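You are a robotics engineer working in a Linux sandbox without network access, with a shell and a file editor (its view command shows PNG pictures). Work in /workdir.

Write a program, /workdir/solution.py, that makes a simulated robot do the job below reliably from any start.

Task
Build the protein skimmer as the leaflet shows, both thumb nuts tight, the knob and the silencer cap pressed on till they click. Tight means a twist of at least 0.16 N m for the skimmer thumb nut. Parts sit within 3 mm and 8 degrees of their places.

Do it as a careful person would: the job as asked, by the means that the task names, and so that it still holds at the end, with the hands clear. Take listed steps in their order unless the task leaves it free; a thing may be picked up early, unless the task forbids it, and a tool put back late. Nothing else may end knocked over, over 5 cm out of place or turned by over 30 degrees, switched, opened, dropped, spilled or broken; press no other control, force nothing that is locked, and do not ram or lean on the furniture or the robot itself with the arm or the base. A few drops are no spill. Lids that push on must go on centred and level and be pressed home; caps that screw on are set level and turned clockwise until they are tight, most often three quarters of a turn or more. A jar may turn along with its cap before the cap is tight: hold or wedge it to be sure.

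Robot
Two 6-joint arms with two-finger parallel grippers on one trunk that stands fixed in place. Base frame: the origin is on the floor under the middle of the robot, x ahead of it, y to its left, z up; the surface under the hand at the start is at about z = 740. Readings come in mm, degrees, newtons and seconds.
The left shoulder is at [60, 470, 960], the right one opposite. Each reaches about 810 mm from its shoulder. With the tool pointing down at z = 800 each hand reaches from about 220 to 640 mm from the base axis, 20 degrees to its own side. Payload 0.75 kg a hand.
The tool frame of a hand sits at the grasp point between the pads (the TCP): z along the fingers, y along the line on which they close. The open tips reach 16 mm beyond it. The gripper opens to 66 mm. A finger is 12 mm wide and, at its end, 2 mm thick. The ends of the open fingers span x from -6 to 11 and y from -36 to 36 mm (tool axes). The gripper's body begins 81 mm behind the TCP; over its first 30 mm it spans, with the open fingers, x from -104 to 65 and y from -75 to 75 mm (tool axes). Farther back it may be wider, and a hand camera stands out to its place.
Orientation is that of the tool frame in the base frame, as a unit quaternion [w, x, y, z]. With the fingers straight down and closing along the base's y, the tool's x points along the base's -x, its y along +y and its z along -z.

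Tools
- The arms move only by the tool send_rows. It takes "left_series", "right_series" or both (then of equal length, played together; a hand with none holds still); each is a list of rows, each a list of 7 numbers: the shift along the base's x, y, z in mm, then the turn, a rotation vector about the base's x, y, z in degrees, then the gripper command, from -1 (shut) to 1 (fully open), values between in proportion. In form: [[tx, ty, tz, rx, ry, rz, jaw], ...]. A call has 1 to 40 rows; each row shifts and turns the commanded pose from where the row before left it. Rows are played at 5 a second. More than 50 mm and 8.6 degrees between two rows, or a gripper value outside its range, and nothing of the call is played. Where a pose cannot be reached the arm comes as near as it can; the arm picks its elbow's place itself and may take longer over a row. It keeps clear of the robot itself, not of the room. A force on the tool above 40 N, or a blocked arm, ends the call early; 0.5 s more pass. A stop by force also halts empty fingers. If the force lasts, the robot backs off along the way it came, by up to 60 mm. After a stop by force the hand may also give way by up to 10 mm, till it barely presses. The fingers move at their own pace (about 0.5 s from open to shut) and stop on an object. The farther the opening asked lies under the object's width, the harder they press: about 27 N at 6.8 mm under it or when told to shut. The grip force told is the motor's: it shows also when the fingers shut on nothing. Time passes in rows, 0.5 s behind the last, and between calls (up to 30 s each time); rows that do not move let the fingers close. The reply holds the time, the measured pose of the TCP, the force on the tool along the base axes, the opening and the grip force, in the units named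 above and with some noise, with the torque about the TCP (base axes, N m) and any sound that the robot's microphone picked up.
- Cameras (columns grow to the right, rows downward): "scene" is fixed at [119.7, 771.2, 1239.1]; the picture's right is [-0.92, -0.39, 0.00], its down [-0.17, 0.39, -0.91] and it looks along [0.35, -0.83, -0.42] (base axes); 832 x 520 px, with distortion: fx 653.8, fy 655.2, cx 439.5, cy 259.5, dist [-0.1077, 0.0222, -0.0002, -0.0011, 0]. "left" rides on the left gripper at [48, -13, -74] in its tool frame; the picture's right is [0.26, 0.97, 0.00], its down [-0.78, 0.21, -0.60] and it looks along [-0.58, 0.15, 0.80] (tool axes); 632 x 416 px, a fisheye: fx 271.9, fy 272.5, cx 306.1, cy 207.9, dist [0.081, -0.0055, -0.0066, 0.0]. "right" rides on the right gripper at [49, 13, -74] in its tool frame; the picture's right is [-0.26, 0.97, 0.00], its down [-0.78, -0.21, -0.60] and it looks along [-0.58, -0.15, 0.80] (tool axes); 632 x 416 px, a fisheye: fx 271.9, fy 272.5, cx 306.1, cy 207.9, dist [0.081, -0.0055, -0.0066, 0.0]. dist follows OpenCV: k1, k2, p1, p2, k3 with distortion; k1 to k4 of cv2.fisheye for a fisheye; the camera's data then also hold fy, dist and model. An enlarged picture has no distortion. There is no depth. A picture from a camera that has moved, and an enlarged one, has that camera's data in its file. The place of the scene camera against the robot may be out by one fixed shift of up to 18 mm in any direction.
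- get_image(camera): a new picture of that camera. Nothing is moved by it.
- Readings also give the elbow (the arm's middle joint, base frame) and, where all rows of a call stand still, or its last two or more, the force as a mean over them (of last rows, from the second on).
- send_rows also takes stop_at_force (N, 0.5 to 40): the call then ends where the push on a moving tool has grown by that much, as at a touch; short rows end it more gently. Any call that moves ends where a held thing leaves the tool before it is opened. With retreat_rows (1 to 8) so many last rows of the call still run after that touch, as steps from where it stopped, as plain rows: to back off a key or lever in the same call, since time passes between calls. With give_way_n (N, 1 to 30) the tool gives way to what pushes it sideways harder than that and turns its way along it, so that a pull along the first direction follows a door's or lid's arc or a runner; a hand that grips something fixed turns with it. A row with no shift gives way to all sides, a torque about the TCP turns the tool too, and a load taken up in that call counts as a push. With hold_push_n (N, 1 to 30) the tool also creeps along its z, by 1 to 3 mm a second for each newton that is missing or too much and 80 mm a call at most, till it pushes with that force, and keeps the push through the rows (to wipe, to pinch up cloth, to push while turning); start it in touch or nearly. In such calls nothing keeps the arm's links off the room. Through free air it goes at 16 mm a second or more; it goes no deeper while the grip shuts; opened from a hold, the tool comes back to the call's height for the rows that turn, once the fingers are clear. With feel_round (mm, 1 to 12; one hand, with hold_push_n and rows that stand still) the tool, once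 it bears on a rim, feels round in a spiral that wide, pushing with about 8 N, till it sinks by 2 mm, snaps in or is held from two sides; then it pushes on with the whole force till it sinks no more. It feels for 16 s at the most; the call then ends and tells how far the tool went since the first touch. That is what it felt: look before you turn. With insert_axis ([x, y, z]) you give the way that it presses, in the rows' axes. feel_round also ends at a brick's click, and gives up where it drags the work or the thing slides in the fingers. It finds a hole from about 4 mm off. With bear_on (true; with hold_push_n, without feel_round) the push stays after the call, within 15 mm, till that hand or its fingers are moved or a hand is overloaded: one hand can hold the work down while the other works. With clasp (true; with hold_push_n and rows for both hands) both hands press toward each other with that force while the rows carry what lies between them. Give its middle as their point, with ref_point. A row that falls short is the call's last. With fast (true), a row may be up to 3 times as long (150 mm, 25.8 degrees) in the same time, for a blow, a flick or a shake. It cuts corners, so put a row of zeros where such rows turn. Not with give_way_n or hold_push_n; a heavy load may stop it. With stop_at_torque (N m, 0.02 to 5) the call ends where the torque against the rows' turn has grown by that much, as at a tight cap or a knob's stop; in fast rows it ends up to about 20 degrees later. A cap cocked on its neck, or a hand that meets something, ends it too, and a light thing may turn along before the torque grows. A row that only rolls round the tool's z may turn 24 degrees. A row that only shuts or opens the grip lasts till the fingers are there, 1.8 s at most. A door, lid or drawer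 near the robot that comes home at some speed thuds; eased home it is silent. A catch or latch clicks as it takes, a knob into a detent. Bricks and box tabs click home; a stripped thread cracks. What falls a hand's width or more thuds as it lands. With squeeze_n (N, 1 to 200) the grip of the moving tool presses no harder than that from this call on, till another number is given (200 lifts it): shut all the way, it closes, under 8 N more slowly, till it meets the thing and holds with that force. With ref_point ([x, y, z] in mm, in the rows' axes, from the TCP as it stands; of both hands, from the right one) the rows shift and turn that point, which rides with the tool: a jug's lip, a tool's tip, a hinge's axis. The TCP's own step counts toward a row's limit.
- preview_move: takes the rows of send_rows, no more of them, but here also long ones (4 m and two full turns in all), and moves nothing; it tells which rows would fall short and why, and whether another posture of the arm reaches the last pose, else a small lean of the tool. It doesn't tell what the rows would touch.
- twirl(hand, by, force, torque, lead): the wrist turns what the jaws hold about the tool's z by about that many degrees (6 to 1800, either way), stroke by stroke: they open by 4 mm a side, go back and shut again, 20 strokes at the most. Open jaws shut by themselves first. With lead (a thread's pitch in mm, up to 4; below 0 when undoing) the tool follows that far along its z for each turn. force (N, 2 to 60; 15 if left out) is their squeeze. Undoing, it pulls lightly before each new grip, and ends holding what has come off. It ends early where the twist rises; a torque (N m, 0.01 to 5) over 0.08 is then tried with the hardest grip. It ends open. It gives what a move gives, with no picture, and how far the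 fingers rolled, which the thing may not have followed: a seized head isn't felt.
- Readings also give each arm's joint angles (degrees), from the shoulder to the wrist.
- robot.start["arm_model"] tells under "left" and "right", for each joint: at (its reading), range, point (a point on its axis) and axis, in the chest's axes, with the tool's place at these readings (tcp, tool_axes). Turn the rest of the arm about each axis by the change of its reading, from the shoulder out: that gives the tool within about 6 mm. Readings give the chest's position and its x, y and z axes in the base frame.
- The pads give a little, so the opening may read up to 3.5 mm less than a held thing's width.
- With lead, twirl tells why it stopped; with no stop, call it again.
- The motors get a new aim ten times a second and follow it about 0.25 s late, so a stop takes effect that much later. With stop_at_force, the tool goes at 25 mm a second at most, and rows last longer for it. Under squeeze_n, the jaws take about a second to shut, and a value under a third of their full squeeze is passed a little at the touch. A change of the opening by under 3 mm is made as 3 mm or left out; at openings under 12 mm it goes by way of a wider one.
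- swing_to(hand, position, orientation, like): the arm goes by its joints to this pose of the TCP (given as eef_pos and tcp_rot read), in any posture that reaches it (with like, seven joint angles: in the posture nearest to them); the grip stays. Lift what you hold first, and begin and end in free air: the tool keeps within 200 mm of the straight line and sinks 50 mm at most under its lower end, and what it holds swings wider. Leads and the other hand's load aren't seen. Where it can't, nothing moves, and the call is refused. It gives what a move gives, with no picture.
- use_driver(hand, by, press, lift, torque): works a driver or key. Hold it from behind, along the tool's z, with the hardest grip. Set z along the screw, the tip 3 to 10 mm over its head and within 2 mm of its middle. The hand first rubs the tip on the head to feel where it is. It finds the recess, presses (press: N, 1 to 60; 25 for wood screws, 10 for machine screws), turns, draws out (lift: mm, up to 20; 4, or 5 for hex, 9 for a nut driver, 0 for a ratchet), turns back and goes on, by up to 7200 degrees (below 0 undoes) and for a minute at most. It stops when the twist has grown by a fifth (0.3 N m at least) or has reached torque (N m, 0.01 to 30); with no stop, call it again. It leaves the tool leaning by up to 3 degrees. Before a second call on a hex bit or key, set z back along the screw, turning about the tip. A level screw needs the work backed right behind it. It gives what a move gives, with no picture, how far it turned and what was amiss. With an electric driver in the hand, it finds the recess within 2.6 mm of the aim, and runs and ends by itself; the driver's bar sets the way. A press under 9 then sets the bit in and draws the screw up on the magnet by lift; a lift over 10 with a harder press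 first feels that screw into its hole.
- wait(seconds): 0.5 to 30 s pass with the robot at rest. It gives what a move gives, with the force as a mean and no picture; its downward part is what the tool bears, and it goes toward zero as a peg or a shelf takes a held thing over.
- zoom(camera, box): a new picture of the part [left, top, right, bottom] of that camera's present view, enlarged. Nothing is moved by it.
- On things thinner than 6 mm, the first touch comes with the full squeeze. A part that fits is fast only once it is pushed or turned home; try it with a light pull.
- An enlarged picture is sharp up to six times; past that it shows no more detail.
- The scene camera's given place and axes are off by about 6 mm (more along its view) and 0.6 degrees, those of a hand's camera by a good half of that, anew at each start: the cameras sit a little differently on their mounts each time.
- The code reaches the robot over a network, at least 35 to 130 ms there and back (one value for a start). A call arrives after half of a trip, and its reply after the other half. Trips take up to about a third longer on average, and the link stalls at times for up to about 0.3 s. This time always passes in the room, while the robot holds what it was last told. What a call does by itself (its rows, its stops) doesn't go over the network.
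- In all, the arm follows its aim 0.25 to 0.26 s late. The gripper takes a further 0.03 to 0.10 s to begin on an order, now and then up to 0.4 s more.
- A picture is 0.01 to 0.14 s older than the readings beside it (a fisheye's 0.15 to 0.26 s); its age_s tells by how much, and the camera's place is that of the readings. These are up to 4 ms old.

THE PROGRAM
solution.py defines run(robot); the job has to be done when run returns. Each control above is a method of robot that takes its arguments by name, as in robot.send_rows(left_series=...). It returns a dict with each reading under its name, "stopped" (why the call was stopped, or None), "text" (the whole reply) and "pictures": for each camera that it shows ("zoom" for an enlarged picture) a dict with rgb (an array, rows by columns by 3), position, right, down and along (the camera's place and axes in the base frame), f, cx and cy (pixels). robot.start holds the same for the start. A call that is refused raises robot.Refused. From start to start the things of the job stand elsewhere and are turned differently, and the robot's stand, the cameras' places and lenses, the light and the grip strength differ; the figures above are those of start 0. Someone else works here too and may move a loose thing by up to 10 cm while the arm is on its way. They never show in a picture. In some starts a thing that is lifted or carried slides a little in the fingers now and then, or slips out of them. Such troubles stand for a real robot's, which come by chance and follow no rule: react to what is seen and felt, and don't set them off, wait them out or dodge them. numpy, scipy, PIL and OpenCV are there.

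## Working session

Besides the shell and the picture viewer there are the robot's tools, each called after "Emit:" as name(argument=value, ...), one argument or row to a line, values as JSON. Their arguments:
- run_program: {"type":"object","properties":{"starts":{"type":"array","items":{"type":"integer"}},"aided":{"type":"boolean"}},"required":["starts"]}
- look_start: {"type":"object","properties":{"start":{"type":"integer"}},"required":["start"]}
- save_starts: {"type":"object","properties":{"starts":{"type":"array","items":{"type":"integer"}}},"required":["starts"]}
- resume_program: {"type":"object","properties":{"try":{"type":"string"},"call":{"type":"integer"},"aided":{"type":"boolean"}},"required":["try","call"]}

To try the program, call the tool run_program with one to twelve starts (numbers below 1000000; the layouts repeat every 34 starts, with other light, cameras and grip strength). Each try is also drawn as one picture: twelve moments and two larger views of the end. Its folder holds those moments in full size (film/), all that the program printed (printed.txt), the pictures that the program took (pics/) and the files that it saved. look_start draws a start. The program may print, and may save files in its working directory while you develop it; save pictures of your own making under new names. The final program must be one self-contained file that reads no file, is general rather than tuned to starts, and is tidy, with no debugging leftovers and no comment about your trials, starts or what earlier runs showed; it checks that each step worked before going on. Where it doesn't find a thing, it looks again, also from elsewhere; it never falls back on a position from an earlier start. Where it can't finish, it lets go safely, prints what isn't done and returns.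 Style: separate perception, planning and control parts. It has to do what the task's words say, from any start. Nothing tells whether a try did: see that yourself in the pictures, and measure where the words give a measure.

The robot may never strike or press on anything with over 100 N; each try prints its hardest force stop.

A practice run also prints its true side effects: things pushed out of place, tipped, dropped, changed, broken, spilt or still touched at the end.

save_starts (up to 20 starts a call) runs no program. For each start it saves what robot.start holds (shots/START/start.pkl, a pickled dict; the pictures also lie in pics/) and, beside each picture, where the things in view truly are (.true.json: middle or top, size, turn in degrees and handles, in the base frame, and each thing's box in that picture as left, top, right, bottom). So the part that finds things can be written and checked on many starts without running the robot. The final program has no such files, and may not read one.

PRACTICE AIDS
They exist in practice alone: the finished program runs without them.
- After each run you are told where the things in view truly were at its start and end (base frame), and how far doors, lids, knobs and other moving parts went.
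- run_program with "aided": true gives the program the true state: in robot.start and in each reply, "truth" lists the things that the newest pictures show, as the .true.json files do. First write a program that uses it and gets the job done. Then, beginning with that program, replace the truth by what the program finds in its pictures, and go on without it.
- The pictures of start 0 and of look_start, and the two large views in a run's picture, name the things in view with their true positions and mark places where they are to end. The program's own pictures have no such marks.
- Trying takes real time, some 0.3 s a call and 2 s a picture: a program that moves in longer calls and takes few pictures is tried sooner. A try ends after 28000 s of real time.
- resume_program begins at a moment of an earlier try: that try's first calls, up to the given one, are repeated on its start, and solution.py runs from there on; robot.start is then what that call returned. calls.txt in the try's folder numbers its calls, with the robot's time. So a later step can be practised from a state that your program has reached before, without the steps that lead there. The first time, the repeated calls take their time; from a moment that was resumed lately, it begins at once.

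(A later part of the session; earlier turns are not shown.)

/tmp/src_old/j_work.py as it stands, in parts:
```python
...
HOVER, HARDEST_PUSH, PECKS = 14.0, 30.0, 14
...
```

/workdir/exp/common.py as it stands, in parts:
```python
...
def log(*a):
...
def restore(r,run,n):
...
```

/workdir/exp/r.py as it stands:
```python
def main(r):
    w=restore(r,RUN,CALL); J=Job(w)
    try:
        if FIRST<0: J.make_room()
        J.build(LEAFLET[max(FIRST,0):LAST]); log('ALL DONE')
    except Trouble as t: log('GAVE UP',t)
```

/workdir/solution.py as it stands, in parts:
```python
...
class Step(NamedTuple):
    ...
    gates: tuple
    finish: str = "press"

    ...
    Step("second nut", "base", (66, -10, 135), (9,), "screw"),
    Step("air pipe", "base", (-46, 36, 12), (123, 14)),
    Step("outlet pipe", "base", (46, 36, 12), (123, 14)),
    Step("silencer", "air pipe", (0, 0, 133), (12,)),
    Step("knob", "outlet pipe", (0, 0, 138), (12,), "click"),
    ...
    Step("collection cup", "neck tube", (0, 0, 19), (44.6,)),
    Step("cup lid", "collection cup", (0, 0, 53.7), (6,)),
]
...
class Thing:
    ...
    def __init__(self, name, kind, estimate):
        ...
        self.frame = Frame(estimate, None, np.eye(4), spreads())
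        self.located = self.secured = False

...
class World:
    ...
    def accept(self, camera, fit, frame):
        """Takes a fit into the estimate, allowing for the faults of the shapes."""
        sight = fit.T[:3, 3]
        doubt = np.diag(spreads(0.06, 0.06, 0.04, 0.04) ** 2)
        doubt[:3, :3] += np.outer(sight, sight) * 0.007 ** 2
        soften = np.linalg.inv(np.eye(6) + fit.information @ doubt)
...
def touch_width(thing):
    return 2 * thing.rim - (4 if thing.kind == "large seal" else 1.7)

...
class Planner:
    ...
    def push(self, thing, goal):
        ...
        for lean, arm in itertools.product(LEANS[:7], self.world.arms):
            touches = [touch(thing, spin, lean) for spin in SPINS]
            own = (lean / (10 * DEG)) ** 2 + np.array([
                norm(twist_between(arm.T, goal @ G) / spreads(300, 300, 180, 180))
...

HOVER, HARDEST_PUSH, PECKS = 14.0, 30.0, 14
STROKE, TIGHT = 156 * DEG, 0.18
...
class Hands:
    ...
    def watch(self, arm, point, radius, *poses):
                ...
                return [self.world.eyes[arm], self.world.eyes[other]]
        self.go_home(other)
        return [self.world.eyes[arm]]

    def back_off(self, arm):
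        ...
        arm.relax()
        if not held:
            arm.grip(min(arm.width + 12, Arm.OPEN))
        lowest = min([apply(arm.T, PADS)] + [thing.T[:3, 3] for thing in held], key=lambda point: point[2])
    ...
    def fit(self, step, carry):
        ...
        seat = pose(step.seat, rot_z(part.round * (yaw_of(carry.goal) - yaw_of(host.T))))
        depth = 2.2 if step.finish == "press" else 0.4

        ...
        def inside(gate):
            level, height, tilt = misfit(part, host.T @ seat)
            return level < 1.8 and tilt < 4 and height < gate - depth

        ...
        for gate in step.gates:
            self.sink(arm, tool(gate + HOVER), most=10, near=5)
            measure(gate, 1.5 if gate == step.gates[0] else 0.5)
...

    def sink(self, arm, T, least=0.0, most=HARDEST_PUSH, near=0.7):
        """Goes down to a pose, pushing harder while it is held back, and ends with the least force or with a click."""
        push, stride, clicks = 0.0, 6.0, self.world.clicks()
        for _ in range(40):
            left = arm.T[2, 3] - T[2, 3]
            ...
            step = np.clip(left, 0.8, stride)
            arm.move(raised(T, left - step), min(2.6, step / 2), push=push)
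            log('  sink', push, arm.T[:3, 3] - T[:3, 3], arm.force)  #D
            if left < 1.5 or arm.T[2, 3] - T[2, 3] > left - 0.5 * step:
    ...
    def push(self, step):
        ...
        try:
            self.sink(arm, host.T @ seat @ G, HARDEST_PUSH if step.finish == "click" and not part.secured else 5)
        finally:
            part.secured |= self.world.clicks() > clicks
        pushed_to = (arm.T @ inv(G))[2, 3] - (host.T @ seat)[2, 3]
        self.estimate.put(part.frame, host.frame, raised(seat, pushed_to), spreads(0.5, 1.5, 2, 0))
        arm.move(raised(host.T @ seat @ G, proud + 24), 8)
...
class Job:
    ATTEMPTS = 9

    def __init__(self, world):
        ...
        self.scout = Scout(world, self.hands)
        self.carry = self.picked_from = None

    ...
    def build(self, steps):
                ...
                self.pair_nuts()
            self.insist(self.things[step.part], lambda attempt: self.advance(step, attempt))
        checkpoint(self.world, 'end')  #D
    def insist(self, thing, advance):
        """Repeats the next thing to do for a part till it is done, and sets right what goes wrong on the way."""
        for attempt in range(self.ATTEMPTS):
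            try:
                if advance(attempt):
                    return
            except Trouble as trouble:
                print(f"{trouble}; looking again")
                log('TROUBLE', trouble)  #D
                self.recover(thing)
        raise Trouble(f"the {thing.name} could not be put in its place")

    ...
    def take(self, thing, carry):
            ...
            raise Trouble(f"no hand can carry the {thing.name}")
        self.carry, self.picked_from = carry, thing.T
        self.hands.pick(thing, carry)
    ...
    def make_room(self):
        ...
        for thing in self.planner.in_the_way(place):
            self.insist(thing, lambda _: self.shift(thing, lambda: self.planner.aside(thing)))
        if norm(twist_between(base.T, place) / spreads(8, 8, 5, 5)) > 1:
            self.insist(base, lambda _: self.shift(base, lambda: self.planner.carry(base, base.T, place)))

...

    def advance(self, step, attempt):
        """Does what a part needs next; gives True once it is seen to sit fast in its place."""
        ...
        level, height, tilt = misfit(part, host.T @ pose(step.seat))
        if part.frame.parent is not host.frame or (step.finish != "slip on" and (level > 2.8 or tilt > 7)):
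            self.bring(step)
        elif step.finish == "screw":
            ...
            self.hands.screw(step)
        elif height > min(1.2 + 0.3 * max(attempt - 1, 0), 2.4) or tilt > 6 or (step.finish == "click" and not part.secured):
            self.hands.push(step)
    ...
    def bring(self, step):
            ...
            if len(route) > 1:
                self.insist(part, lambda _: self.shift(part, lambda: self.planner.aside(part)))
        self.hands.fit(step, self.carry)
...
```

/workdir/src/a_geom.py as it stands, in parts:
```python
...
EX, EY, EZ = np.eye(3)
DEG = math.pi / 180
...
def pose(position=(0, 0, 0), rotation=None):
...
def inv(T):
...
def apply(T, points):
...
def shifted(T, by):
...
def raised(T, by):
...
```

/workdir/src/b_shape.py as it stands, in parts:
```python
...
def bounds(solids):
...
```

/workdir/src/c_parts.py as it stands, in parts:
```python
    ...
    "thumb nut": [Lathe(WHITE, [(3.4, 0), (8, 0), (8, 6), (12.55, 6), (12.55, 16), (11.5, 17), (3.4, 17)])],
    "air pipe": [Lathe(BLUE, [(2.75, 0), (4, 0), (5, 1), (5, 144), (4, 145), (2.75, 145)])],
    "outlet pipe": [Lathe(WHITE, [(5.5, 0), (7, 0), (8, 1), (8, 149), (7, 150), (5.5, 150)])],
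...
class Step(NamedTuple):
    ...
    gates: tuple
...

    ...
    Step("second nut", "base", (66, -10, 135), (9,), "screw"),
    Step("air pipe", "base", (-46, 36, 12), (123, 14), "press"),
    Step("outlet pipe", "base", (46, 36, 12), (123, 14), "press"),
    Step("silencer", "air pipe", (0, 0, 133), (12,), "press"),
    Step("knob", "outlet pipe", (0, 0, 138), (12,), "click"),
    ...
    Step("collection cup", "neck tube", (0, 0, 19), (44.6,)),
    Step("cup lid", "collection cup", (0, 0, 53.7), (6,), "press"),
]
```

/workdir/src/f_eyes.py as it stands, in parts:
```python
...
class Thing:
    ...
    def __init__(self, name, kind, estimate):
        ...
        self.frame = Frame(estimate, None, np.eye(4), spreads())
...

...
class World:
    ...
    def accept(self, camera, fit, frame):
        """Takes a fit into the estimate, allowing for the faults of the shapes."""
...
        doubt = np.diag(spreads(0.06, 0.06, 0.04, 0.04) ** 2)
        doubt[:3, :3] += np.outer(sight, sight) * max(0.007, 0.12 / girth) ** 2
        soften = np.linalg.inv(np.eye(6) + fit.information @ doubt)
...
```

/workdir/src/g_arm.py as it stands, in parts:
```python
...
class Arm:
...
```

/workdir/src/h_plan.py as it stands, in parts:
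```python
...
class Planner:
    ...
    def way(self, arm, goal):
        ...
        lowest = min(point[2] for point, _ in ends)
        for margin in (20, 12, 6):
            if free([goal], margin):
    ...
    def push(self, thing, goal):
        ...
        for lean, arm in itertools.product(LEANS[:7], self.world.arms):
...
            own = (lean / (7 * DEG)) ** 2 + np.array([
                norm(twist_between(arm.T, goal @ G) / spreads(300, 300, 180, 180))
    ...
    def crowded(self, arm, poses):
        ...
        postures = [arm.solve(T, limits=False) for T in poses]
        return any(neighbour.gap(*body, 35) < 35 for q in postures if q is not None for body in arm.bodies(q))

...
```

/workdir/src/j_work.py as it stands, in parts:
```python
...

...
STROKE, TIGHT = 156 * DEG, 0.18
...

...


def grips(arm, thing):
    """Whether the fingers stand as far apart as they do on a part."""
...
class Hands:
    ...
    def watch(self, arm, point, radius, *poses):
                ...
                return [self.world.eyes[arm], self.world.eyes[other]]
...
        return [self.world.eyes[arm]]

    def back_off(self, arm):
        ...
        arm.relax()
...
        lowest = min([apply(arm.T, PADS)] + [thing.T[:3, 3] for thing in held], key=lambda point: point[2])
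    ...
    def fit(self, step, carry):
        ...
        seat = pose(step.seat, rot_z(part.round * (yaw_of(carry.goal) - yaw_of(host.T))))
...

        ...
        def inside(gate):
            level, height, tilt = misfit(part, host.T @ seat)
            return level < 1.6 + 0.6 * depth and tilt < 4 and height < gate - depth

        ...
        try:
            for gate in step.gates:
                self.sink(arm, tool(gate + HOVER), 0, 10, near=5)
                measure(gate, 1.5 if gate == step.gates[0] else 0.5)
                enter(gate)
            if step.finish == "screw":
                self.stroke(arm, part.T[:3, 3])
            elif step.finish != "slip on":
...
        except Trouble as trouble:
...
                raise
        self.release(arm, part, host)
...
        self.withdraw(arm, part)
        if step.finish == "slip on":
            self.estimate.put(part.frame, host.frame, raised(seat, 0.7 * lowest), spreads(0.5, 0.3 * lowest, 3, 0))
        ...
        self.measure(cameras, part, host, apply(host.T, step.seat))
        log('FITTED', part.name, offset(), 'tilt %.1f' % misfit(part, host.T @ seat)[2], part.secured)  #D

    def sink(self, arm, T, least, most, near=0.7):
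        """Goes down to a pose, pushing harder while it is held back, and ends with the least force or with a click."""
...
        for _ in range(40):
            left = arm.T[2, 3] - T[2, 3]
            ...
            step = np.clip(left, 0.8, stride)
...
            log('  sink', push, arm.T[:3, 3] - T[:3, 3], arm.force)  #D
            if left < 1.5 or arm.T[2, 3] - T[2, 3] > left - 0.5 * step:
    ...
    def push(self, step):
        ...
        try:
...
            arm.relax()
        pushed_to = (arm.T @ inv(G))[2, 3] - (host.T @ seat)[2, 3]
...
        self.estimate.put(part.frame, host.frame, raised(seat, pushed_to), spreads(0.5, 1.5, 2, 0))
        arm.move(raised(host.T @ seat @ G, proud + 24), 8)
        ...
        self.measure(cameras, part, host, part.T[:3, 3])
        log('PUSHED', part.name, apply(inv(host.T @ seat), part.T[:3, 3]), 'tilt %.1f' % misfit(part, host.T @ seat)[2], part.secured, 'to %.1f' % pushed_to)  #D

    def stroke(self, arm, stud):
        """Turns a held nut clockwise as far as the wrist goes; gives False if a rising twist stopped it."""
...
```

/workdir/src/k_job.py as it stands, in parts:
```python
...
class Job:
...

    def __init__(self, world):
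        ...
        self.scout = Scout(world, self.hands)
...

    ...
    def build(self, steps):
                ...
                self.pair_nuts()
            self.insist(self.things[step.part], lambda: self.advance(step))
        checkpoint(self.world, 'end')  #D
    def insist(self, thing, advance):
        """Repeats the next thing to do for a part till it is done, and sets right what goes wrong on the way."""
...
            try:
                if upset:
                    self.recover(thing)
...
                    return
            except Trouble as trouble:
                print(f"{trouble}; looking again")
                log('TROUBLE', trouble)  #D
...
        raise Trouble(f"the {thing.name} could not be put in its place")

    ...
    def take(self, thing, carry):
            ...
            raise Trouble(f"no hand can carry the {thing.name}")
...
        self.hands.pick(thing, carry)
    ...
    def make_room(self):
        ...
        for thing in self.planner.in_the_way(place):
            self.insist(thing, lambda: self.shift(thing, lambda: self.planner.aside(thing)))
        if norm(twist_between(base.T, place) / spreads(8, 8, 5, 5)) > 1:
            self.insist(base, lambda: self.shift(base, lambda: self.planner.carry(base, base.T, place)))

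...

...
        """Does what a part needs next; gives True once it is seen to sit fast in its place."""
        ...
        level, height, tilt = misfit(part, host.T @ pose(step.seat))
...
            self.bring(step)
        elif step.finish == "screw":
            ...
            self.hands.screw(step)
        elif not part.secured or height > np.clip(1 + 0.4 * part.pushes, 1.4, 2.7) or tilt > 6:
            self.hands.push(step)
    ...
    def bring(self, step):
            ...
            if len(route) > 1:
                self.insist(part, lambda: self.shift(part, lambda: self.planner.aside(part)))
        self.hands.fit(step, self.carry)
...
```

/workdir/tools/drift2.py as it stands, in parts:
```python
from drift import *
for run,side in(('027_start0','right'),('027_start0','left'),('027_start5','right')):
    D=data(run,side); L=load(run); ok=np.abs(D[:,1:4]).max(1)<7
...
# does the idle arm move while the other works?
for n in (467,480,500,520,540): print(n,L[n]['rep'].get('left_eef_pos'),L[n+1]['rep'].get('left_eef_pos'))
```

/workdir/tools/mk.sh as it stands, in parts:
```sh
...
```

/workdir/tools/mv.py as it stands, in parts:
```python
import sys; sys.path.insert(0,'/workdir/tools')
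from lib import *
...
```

```bash
cd /workdir
cat > tools/ed.py <<'E'
def sub(f,*pairs):
    p='/workdir/'+f; s=open(p).read()
    for a,b in zip(pairs[::2],pairs[1::2]):
        assert s.count(a)==1,(f,s.count(a),a); s=s.replace(a,b)
    open(p,'w').write(s)
E
cat > /tmp/e.py <<'E'
import sys; sys.path.insert(0,'/workdir/tools')
from ed import sub
sub('src/c_parts.py',
'finish: str = "press"','finish: str = "set"',
'(-46, 36, 12), (123, 14))','(-46, 36, 12), (123, 14), "press")',
'(46, 36, 12), (123, 14))','(46, 36, 12), (123, 14), "press")',
'(0, 0, 133), (12,))','(0, 0, 133), (12,), "press")',
'(0, 0, 53.7), (6,))','(0, 0, 53.7), (6,), "press")')
sub('src/h_plan.py',
'(4 if thing.kind == "large seal" else 1.7)','1.7',
'''            touches = [touch(thing, spin, lean) for spin in SPINS]
            own = (lean / (10 * DEG)) ** 2''','''            touches = [touch(thing, spin, lean) for spin in np.radians(np.arange(0, 360, 5))]
            own = (lean / (7 * DEG)) ** 2''')
sub('src/f_eyes.py',
'self.located = self.secured = False','self.located, self.secured, self.pushes = False, False, 0',
'''        sight = fit.T[:3, 3]
''','''        sight, girth = fit.T[:3, 3], bounds(fit.solids)[:, :2].max()
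''',
'np.outer(sight, sight) * 0.007 ** 2','np.outer(sight, sight) * max(0.007, 0.12 / girth) ** 2')
sub('src/j_work.py',
'HOVER, HARDEST_PUSH, PECKS = 14.0, 30.0, 14','HOVER, PECKS = 14.0, 14\nFIRM_PUSH, HARDEST_PUSH = 25.0, 30.0',
'''def grips(arm, thing):''','''def lodged(part, seat, step):
    """Whether a part lies so deep that it must be in its last gate."""
    level, height, _ = misfit(part, seat)
    return level < 6 and -5 < height < step.gates[-1] - 2


def grips(arm, thing):''',
'''        self.go_home(other)
        return [self.world.eyes[arm]]''','''        if not self.go(other, home_posture(other)) and self.planner.crowded(arm, poses):
            raise Trouble(f"the {other.side} arm is in the way")
        return [self.world.eyes[arm]]''',
'''        if not held:
            arm.grip(min(arm.width + 12, Arm.OPEN))''','''        if not held and arm.width > arm.opening + 2:
            arm.grip(min(arm.width + 10, Arm.OPEN))''',
'depth = 2.2 if step.finish == "press" else 0.4','depth = 2.2 if step.finish in ("set", "press") else 0.4',
'return level < 1.8 and tilt < 4','return level < 1.6 + 0.6 * depth and tilt < 4',
'''        for gate in step.gates:
            self.sink(arm, tool(gate + HOVER), most=10, near=5)
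            measure(gate, 1.5 if gate == step.gates[0] else 0.5)
            enter(gate)
        if step.finish == "screw":
            self.stroke(arm, part.T[:3, 3])
        elif step.finish != "slip on":
            self.sink(arm, tool(0), 0 if part.kind == "foam" else 10, 20)
        self.release(arm, part, host)
        part.secured = step.finish == "click" and self.world.clicks() > clicks
''','''        try:
            for gate in step.gates:
                self.sink(arm, tool(gate + HOVER), most=10, near=5)
                measure(gate, 1.5 if gate == step.gates[0] else 0.5)
                enter(gate)
            if step.finish == "screw":
                self.stroke(arm, part.T[:3, 3])
            elif step.finish != "slip on":
                self.sink(arm, tool(0), 0 if part.kind == "foam" else 5, 15)
        except Trouble as trouble:
            log('  in fit:', trouble)  #D
            if not lodged(part, host.T @ seat, step):
                raise
        self.release(arm, part, host)
        part.secured, part.pushes = step.finish == "set" or (step.finish == "click" and self.world.clicks() > clicks), 0
''',
'''        push, stride, clicks = 0.0, 6.0, self.world.clicks()
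''','''        push, stride, drift, clicks = 0.0, 6.0, np.zeros(2), self.world.clicks()
''',
'''            arm.move(raised(T, left - step), min(2.6, step / 2), push=push)
''','''            arm.move(shifted(T, [*-drift, left - step]), min(2.6, step / 2), push=push)
            drift = np.clip(0.8 * drift + 0.4 * (arm.T - T)[:2, 3], -1.5, 1.5)
''',
'''            self.sink(arm, host.T @ seat @ G, HARDEST_PUSH if step.finish == "click" and not part.secured else 5)
        finally:
            part.secured |= self.world.clicks() > clicks
        pushed_to = (arm.T @ inv(G))[2, 3] - (host.T @ seat)[2, 3]
''','''            self.sink(arm, host.T @ seat @ G, *FORCES[step.finish])
        except Stopped as stop:
            log('  in push:', stop)  #D
            arm.relax()
        pushed_to = (arm.T @ inv(G))[2, 3] - (host.T @ seat)[2, 3]
        part.secured |= self.world.clicks() > clicks if step.finish == "click" else abs(pushed_to) < 3
        part.pushes += 1
''',
'HOVER, PECKS = 14.0, 14\nFIRM_PUSH, HARDEST_PUSH = 25.0, 30.0','HOVER, PECKS = 14.0, 14\nFORCES = {"set": (5, 15), "slip on": (20, 25), "press": (25, 30), "click": (30, 30)}',
'least=0.0, most=HARDEST_PUSH, near=0.7','least, most, near=0.7',
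'tool(gate + HOVER), most=10, near=5','tool(gate + HOVER), 0, 10, near=5',
"misfit(part, host.T @ seat)[2], part.secured)  #D\n\n    def stroke","misfit(part, host.T @ seat)[2], part.secured, 'to %.1f' % pushed_to)  #D\n\n    def stroke")
sub('src/k_job.py',
'self.carry = self.picked_from = None','self.carry = None',
'self.carry, self.picked_from = carry, thing.T','self.carry = carry',
'lambda attempt: self.advance(step, attempt)','lambda: self.advance(step)',
'''        for attempt in range(self.ATTEMPTS):
            try:
                if advance(attempt):
                    return
            except Trouble as trouble:
                print(f"{trouble}; looking again")
                log('TROUBLE', trouble)  #D
                self.recover(thing)
''','''        upset = False
        for _ in range(self.ATTEMPTS):
            try:
                if upset:
                    self.recover(thing)
                    upset = False
                if advance():
                    return
            except Trouble as trouble:
                print(f"{trouble}; looking again")
                log('TROUBLE', trouble)  #D
                upset = True
''',
'ATTEMPTS = 9','ATTEMPTS = 12',
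'lambda _: self.shift(thing,','lambda: self.shift(thing,','lambda _: self.shift(base,','lambda: self.shift(base,','lambda _: self.shift(part,','lambda: self.shift(part,',
'def advance(self, step, attempt):','def advance(self, step):',
'''        if part.frame.parent is not host.frame or (step.finish != "slip on" and (level > 2.8 or tilt > 7)):
''','''        centred = level < 2.8 and tilt < (20 if step.finish == "slip on" else 7)
        if part.frame.parent is not host.frame or not (centred or lodged(part, host.T @ pose(step.seat), step)):
''',
'''height > min(1.2 + 0.3 * max(attempt - 1, 0), 2.4) or tilt > 6 or (step.finish == "click" and not part.secured):''',
'''not part.secured or height > np.clip(1 + 0.4 * part.pushes, 1.4, 2.7) or tilt > 6:''')
E
python3 /tmp/e.py; grep -n "self.solids" src/d_edges.py | head -3; cat src/f_find.py
```

```text
145:        self.picture, self.solids, self.others = picture, solids, others
156:        return Outline(self.picture, self.solids, T, others, scale, most)


# ======================================================================
# Perception: finding things anywhere on the table
# ======================================================================

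class View:
    """A picture that is kept, with its camera's pose and the part of it that the fingers leave free."""

    def __init__(self, camera, picture):
        self.picture, self.back = picture, inv(camera.frame.T)
        self.fingers = (fingers(camera.arm.width), self.back @ camera.arm.T, True)
        self.free = np.pad(np.ones(picture.size[::-1] - 6, np.float32), 3)
        self.free = self.without(apply(camera.arm.T, blade.corners) for blade in self.fingers[0][::3])

    def without(self, bodies):
        """The free pixels that none of some bodies covers; each is given by points of the room."""
        free = self.free.copy()
        for points in bodies:
            seen = apply(self.back, points)
            if seen[:, 2].min() > 5:
                hull = cv2.convexHull(self.picture.project(seen).astype(np.int32))
                cv2.polylines(cv2.fillConvexPoly(free, hull, 0), [hull], True, 0, 7)
        return free

    def evidence(self):
        """For each material, how much each pixel looks like a thing made of it; glass shows as thin bluish lines."""
        image = self.picture.level(1.0)
        like = likeness(image)
        evidence = (like + 1 - like[..., TABLE, None]) / 2
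        blueness = np.log(image + 0.03) @ np.array([-0.5, -0.5, 1], np.float32)
        lines = cv2.morphologyEx(blueness, cv2.MORPH_TOPHAT, np.ones((21, 21)))
        evidence[..., GLASS] = ramp(lines, 0.015, 0.07) * ramp(image.min(-1), 0.25, 0.4)
        evidence[..., TABLE] = like[..., TABLE]
        return (255 * evidence).astype(np.uint8)


class Chart:
    """Views laid over one another as a map from above."""

    CELL = 1.5
    CORNER, CELLS = np.array([150.0, -720.0]), (480, 960)

    def __init__(self, world, views):
        self.world, self.views = world, views

    def layer(self, material, height, known=()):
        """The mean evidence for a material at a height over the table, leaving out what known things cover."""
        plane = np.array([[self.CELL, 0, self.CORNER[0]], [0, self.CELL, self.CORNER[1]], [0, 0, TABLE_Z + height], [0, 0, 1]])
        total, count = np.zeros((2, *self.CELLS[::-1]), np.float32)
        bodies = [apply(thing.T, solid.surface(10.0)) for thing in known for solid in thing.solids]
        for view in self.views:
            f, (cx, cy) = view.picture.f, view.picture.centre
            onto = np.array([[f, 0, cx], [0, f, cy], [0, 0, 1]]) @ view.back[:3] @ plane
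            free = view.without(bodies)
            for sums, image in ((total, view.evidence[..., material] * free / 255), (count, free)):
                sums += cv2.warpPerspective(image, onto, self.CELLS, flags=cv2.INTER_LINEAR | cv2.WARP_INVERSE_MAP)
        return total / np.maximum(count, 1)

    def table(self):
        """As much of the table top as has been seen."""
        green = cv2.erode((self.layer(TABLE, 0) > 0.7).astype(np.uint8), np.ones((5, 5)))
        largest = max(cv2.findContours(green, cv2.RETR_EXTERNAL, cv2.CHAIN_APPROX_SIMPLE)[0], key=cv2.contourArea)
        return table_top(cv2.approxPolyDP(cv2.convexHull(largest), 3, True)[:, 0] * self.CELL + self.CORNER)

    def guesses(self, thing, most=4):
        """Poses, clear of all that is located, at which the chart looks most like a thing seen from above."""
        body = thing.solids[0]
        height = body.a[body.a[:, 0] > 0.9 * body.radius, 1].max() if thing.round else body.high[2]
        known = [other for other in self.world.located() if other.kind not in RIDERS or body.material in (WOOD, GLASS)]
        layer = self.layer(body.material, height, known)
        on_table = ramp(cv2.blur(self.layer(TABLE, 0), (31, 31)), 0.2, 0.6) if body.material == GLASS else 1
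        half = int(np.linalg.norm(thing.corners[:, :2], axis=1).max() / self.CELL) + 8
        cells = lattice([height], *[np.arange(-half, half + 1) * self.CELL] * 2)[:, ::-1]
        peaks = []
        for yaw in [0] if thing.round else np.radians(np.arange(0, 360, 6)):
            gap = body.distance(cells @ rot_z(yaw) - EZ).reshape(2 * half + 1, -1)
            inside, around = gap < 0, (gap > 1.5) & (gap < 9)
            match = cv2.filter2D(layer, -1, inside / inside.sum() - around / around.sum()) * on_table
            for _ in range(most):
                _, value, _, cell = cv2.minMaxLoc(match)
                peaks.append((value, pose([*np.multiply(cell, self.CELL) + self.CORNER, TABLE_Z], rot_z(yaw))))
                cv2.circle(match, cell, 20, -1, -1)
        guesses = []
        for value, T in sorted(peaks, key=lambda peak: -peak[0]):
            if value > 0.15 and all(norm(twist_between(T, other) / spreads(30, 30, 60, 60)) > 1 for _, other in guesses):
                guesses.append((value, T))
        return guesses[:most]

    def test(self, solids, T, spread):
        """Fits a shape in the views that show it best; gives how well it suits them, and its mean pose."""
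        shown = []
        for view in self.views:
            pixels = view.picture.project(apply(view.back @ T, surface(solids, 12.0)))
            free = view.free[tuple(pixels[view.picture.contains(pixels)].astype(int).T[::-1])]
            shown.append(free.sum() / len(pixels) + 0.01 * view.picture.f / norm((view.back @ T)[:3, 3]))
        qualities, twists = [], []
        for k in np.argsort(shown)[::-1][:3]:
            if shown[k] > max(0.5, max(shown) - 0.25):
                view = self.views[k]
                axes = both_parts(view.back[:3, :3])
                others = [(thing.solids, view.back @ thing.T, True) for thing in self.world.located()
                          if norm((thing.T - T)[:2, 3]) < 200]
                fit = Fit(view.picture, solids, view.back @ T, axes * spread ** 2 @ axes.T,
                          [(self.world.table, view.back, True), view.fingers, *others]).run()
                qualities.append(fit.quality + 1e-6)
                twists.append(twist_between(T, inv(view.back) @ fit.T))
        if not qualities:
            return 0.0, T
        return np.mean(qualities), nudged(T, np.average(twists, 0, np.square(qualities)) * [1, 1, 0, 0, 0, 1])

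    def find(self, thing):
        """Locates a thing that stands upright on the table or on a board, if the views show it."""
        riders = {self.world.things[name]: at for name, at in RIDERS.get(thing.kind, {}).items()}
        solids = thing.solids + [Lathe(solid.material, solid.a + [0, at[2]], at) for rider, at in riders.items()
                                 for solid in rider.solids]
        best, estimate = 0.47 if thing.glassy else 0.62, self.world.estimate
        found = None
        for match, T in self.guesses(thing):
            board = self.world.board_under(T[:3, 3]) if thing.round else None
            quality, T = self.test(solids, raised(T, 8 * bool(board)), spreads(2.5, 1, 0.2, 0 if thing.round else 2.5))
            log('  guess', thing.name, '%.2f/%.2f' % (quality, match), T[:3, 3], '%.0f' % (yaw_of(T) / DEG))  #D
            if quality + 0.3 * match > best:
                best, found = quality + 0.3 * match, (T, board)
        if found:
            estimate.put(thing.frame, None, found[0], thing.standing_spread(3))
            estimate.attach(thing.frame, found[1] and found[1].frame)
            thing.located = True
            for rider, at in riders.items():
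                estimate.put(rider.frame, thing.frame, pose(at), spreads(1.5, 0.2, 0.5, 0))
                rider.located = True
```

```bash
cd /workdir; python3 - <<'E'
import sys; sys.path.insert(0,'/workdir/tools')
from ed import sub
sub('src/j_work.py','spreads(0.5, 1.5, 2, 0))','spreads(0.5, 1.5, min(2, 60 / part.height), 0))')
E
cat > /tmp/t.py <<'E'
import sys; sys.path.insert(0,'/workdir/tools')
from lib import *
L=load('027_start0')
class R: start=None; Refused=RuntimeError
r=R(); w=restore(r,'027_start0',836)
for n in range(836,849): print(n,L[n]['call'],L[n].get('side'),L[n]['rep'].get('left_eef_pos'),L[n]['rep'].get('right_eef_pos'))
for a in w.arms: a.take(L[847]['rep'])
P=Planner(w); l,rr=w.arms
pipe=w.things['air pipe']; w.estimate.put(pipe.frame,None,pose(apply(rr.T,PADS)-136*EZ),spreads(1,1,1,1)); w.estimate.attach(pipe.frame,rr.tool)
print(l.angles/DEG, rr.angles/DEG, home_posture(l)/DEG)
print(P.way(l,home_posture(l)))
N=Obstacles.of_arm(rr,rr.angles); O=Obstacles.of_things(P.standing())
for s in np.linspace(0,1,21):
    q=l.angles+(home_posture(l)-l.angles)*s
    print('%.2f'%s,l.pose_at(q)[:3,3],[round(N.gap(*b,80)) for b in l.bodies(q)],[round(O.gap(*b,80)) for b in l.bodies(q)])
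E
python3 /tmp/t.py
```

```text
836 zoom None None None
837 send_rows right [224.6, 88.8, 980.2] [643.6, -302.2, 931.7]
838 wait None [224.6, 88.8, 980.2] [643.5, -302.3, 931.3]
839 zoom None None None
840 send_rows right [224.6, 88.8, 980.2] [645.4, -302.0, 913.8]
841 send_rows right [224.6, 88.8, 980.2] [645.5, -301.5, 897.9]
842 send_rows right [224.6, 88.8, 980.2] [645.0, -302.8, 898.9]
843 send_rows None [224.6, 88.8, 980.2] [644.6, -303.7, 899.0]
844 send_rows right [224.6, 88.8, 980.2] [644.7, -303.6, 951.1]
845 wait None [224.6, 88.8, 980.2] [644.7, -303.6, 951.9]
846 zoom None None None
847 send_rows right [224.6, 88.8, 980.2] [361.0, -15.3, 1040.7]
848 send_rows left [224.1, 90.3, 979.3] [361.1, -15.4, 1040.8]
[-63.47  -7.1  121.91 -13.22  30.07  19.86] [58.36 24.88 61.9  -5.29 74.2  15.61] [-25.49 -29.22 122.86  -0.01  86.21  -2.54]
None
0.00 [227.29  90.82 975.65] [35, 80, 80] [80, 80, 80]
0.05 [234.96 103.77 977.61] [36, 80, 80] [80, 80, 80]
0.10 [242.06 117.11 979.62] [43, 80, 80] [80, 80, 80]
0.15 [248.56 130.82 981.69] [49, 80, 80] [80, 80, 80]
0.20 [254.44 144.86 983.82] [56, 80, 80] [80, 80, 80]
0.25 [259.67 159.18 986.02] [62, 80, 80] [80, 80, 80]
0.30 [264.23 173.77 988.29] [67, 80, 80] [80, 80, 80]
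0.35 [268.1  188.57 990.64] [73, 80, 80] [80, 80, 80]
0.40 [271.26 203.55 993.08] [77, 80, 80] [80, 80, 80]
0.45 [273.7  218.67 995.59] [80, 80, 80] [80, 80, 80]
0.50 [275.39 233.87 998.2 ] [80, 80, 80] [80, 80, 80]
0.55 [ 276.33  249.12 1000.91] [80, 80, 80] [80, 80, 80]
0.60 [ 276.5   264.36 1003.71] [80, 80, 80] [80, 80, 80]
0.65 [ 275.9   279.55 1006.62] [80, 80, 80] [80, 80, 80]
0.70 [ 274.51  294.63 1009.63] [80, 80, 80] [80, 80, 80]
0.75 [ 272.35  309.56 1012.74] [80, 80, 80] [80, 80, 80]
0.80 [ 269.41  324.28 1015.97] [80, 80, 80] [80, 80, 80]
0.85 [ 265.69  338.73 1019.31] [80, 80, 80] [80, 80, 80]
0.90 [ 261.21  352.88 1022.76] [80, 80, 80] [80, 80, 80]
0.95 [ 255.98  366.65 1026.32] [80, 80, 80] [80, 80, 80]
1.00 [ 250.  380. 1030.] [80, 80, 80] [80, 80, 80]
```

```bash
cd /workdir; python3 - <<'E'
import sys; sys.path.insert(0,'/workdir/tools')
from ed import sub
sub('src/h_plan.py','for margin in (20, 12, 6):','for margin in (20, 12, 6, 2):','neighbour.gap(*body, 35) < 35','neighbour.gap(*body, 45) < 45')
E
cat > /tmp/t.py <<'E'
import sys; sys.path.insert(0,'/workdir/tools')
from lib import *
class R: start=None; Refused=RuntimeError
for run,n in (('027_start0',125),('027_start1',166),('027_start5',164),('027_start10',142)):
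    r=R(); w=restore(r,run,n); P=Planner(w); s=w.things['large seal']; b=w.things['base']
    w.estimate.put(s.frame,b.frame,pose([0,-10,21.3]),spreads(1,1,1,0))
    t=time.time(); c=P.push(s,b.T@pose([0,-10,12])); G=c.grasp
    print(run,c.cost,c.arm.side,'lean',math.degrees(math.atan2(-G[2, 0], -G[2, 2])),'closing',math.degrees(math.atan2(G[1,1],G[0,1])),c.arm.solve(c.goal@G)/DEG,time.time()-t)
E
python3 /tmp/t.py; sh tools/rs.sh 027_start1 166 0 1
```

```text
027_start0 2.67185258398684 right lean 7.016709298534876e-15 closing -124.99999999999999 [57.1  41.36 83.85  0.43 54.75  2.13] 0.1636209487915039
027_start1 2.6821982240223625 left lean 7.016709298534876e-15 closing -55.0 [-60.42  51.32  63.8   -0.27  64.75  -5.17] 0.15163016319274902
027_start5 2.672420042579847 left lean 7.016709298534876e-15 closing 125.00000000000001 [-60.93  50.79  65.08   0.14  64.15  -6.23] 0.14388203620910645
027_start10 2.6673696152267152 right lean 7.016709298534876e-15 closing -124.99999999999999 [59.94 47.08 72.42 -0.05 60.27  4.8 ] 0.1485581398010254
```

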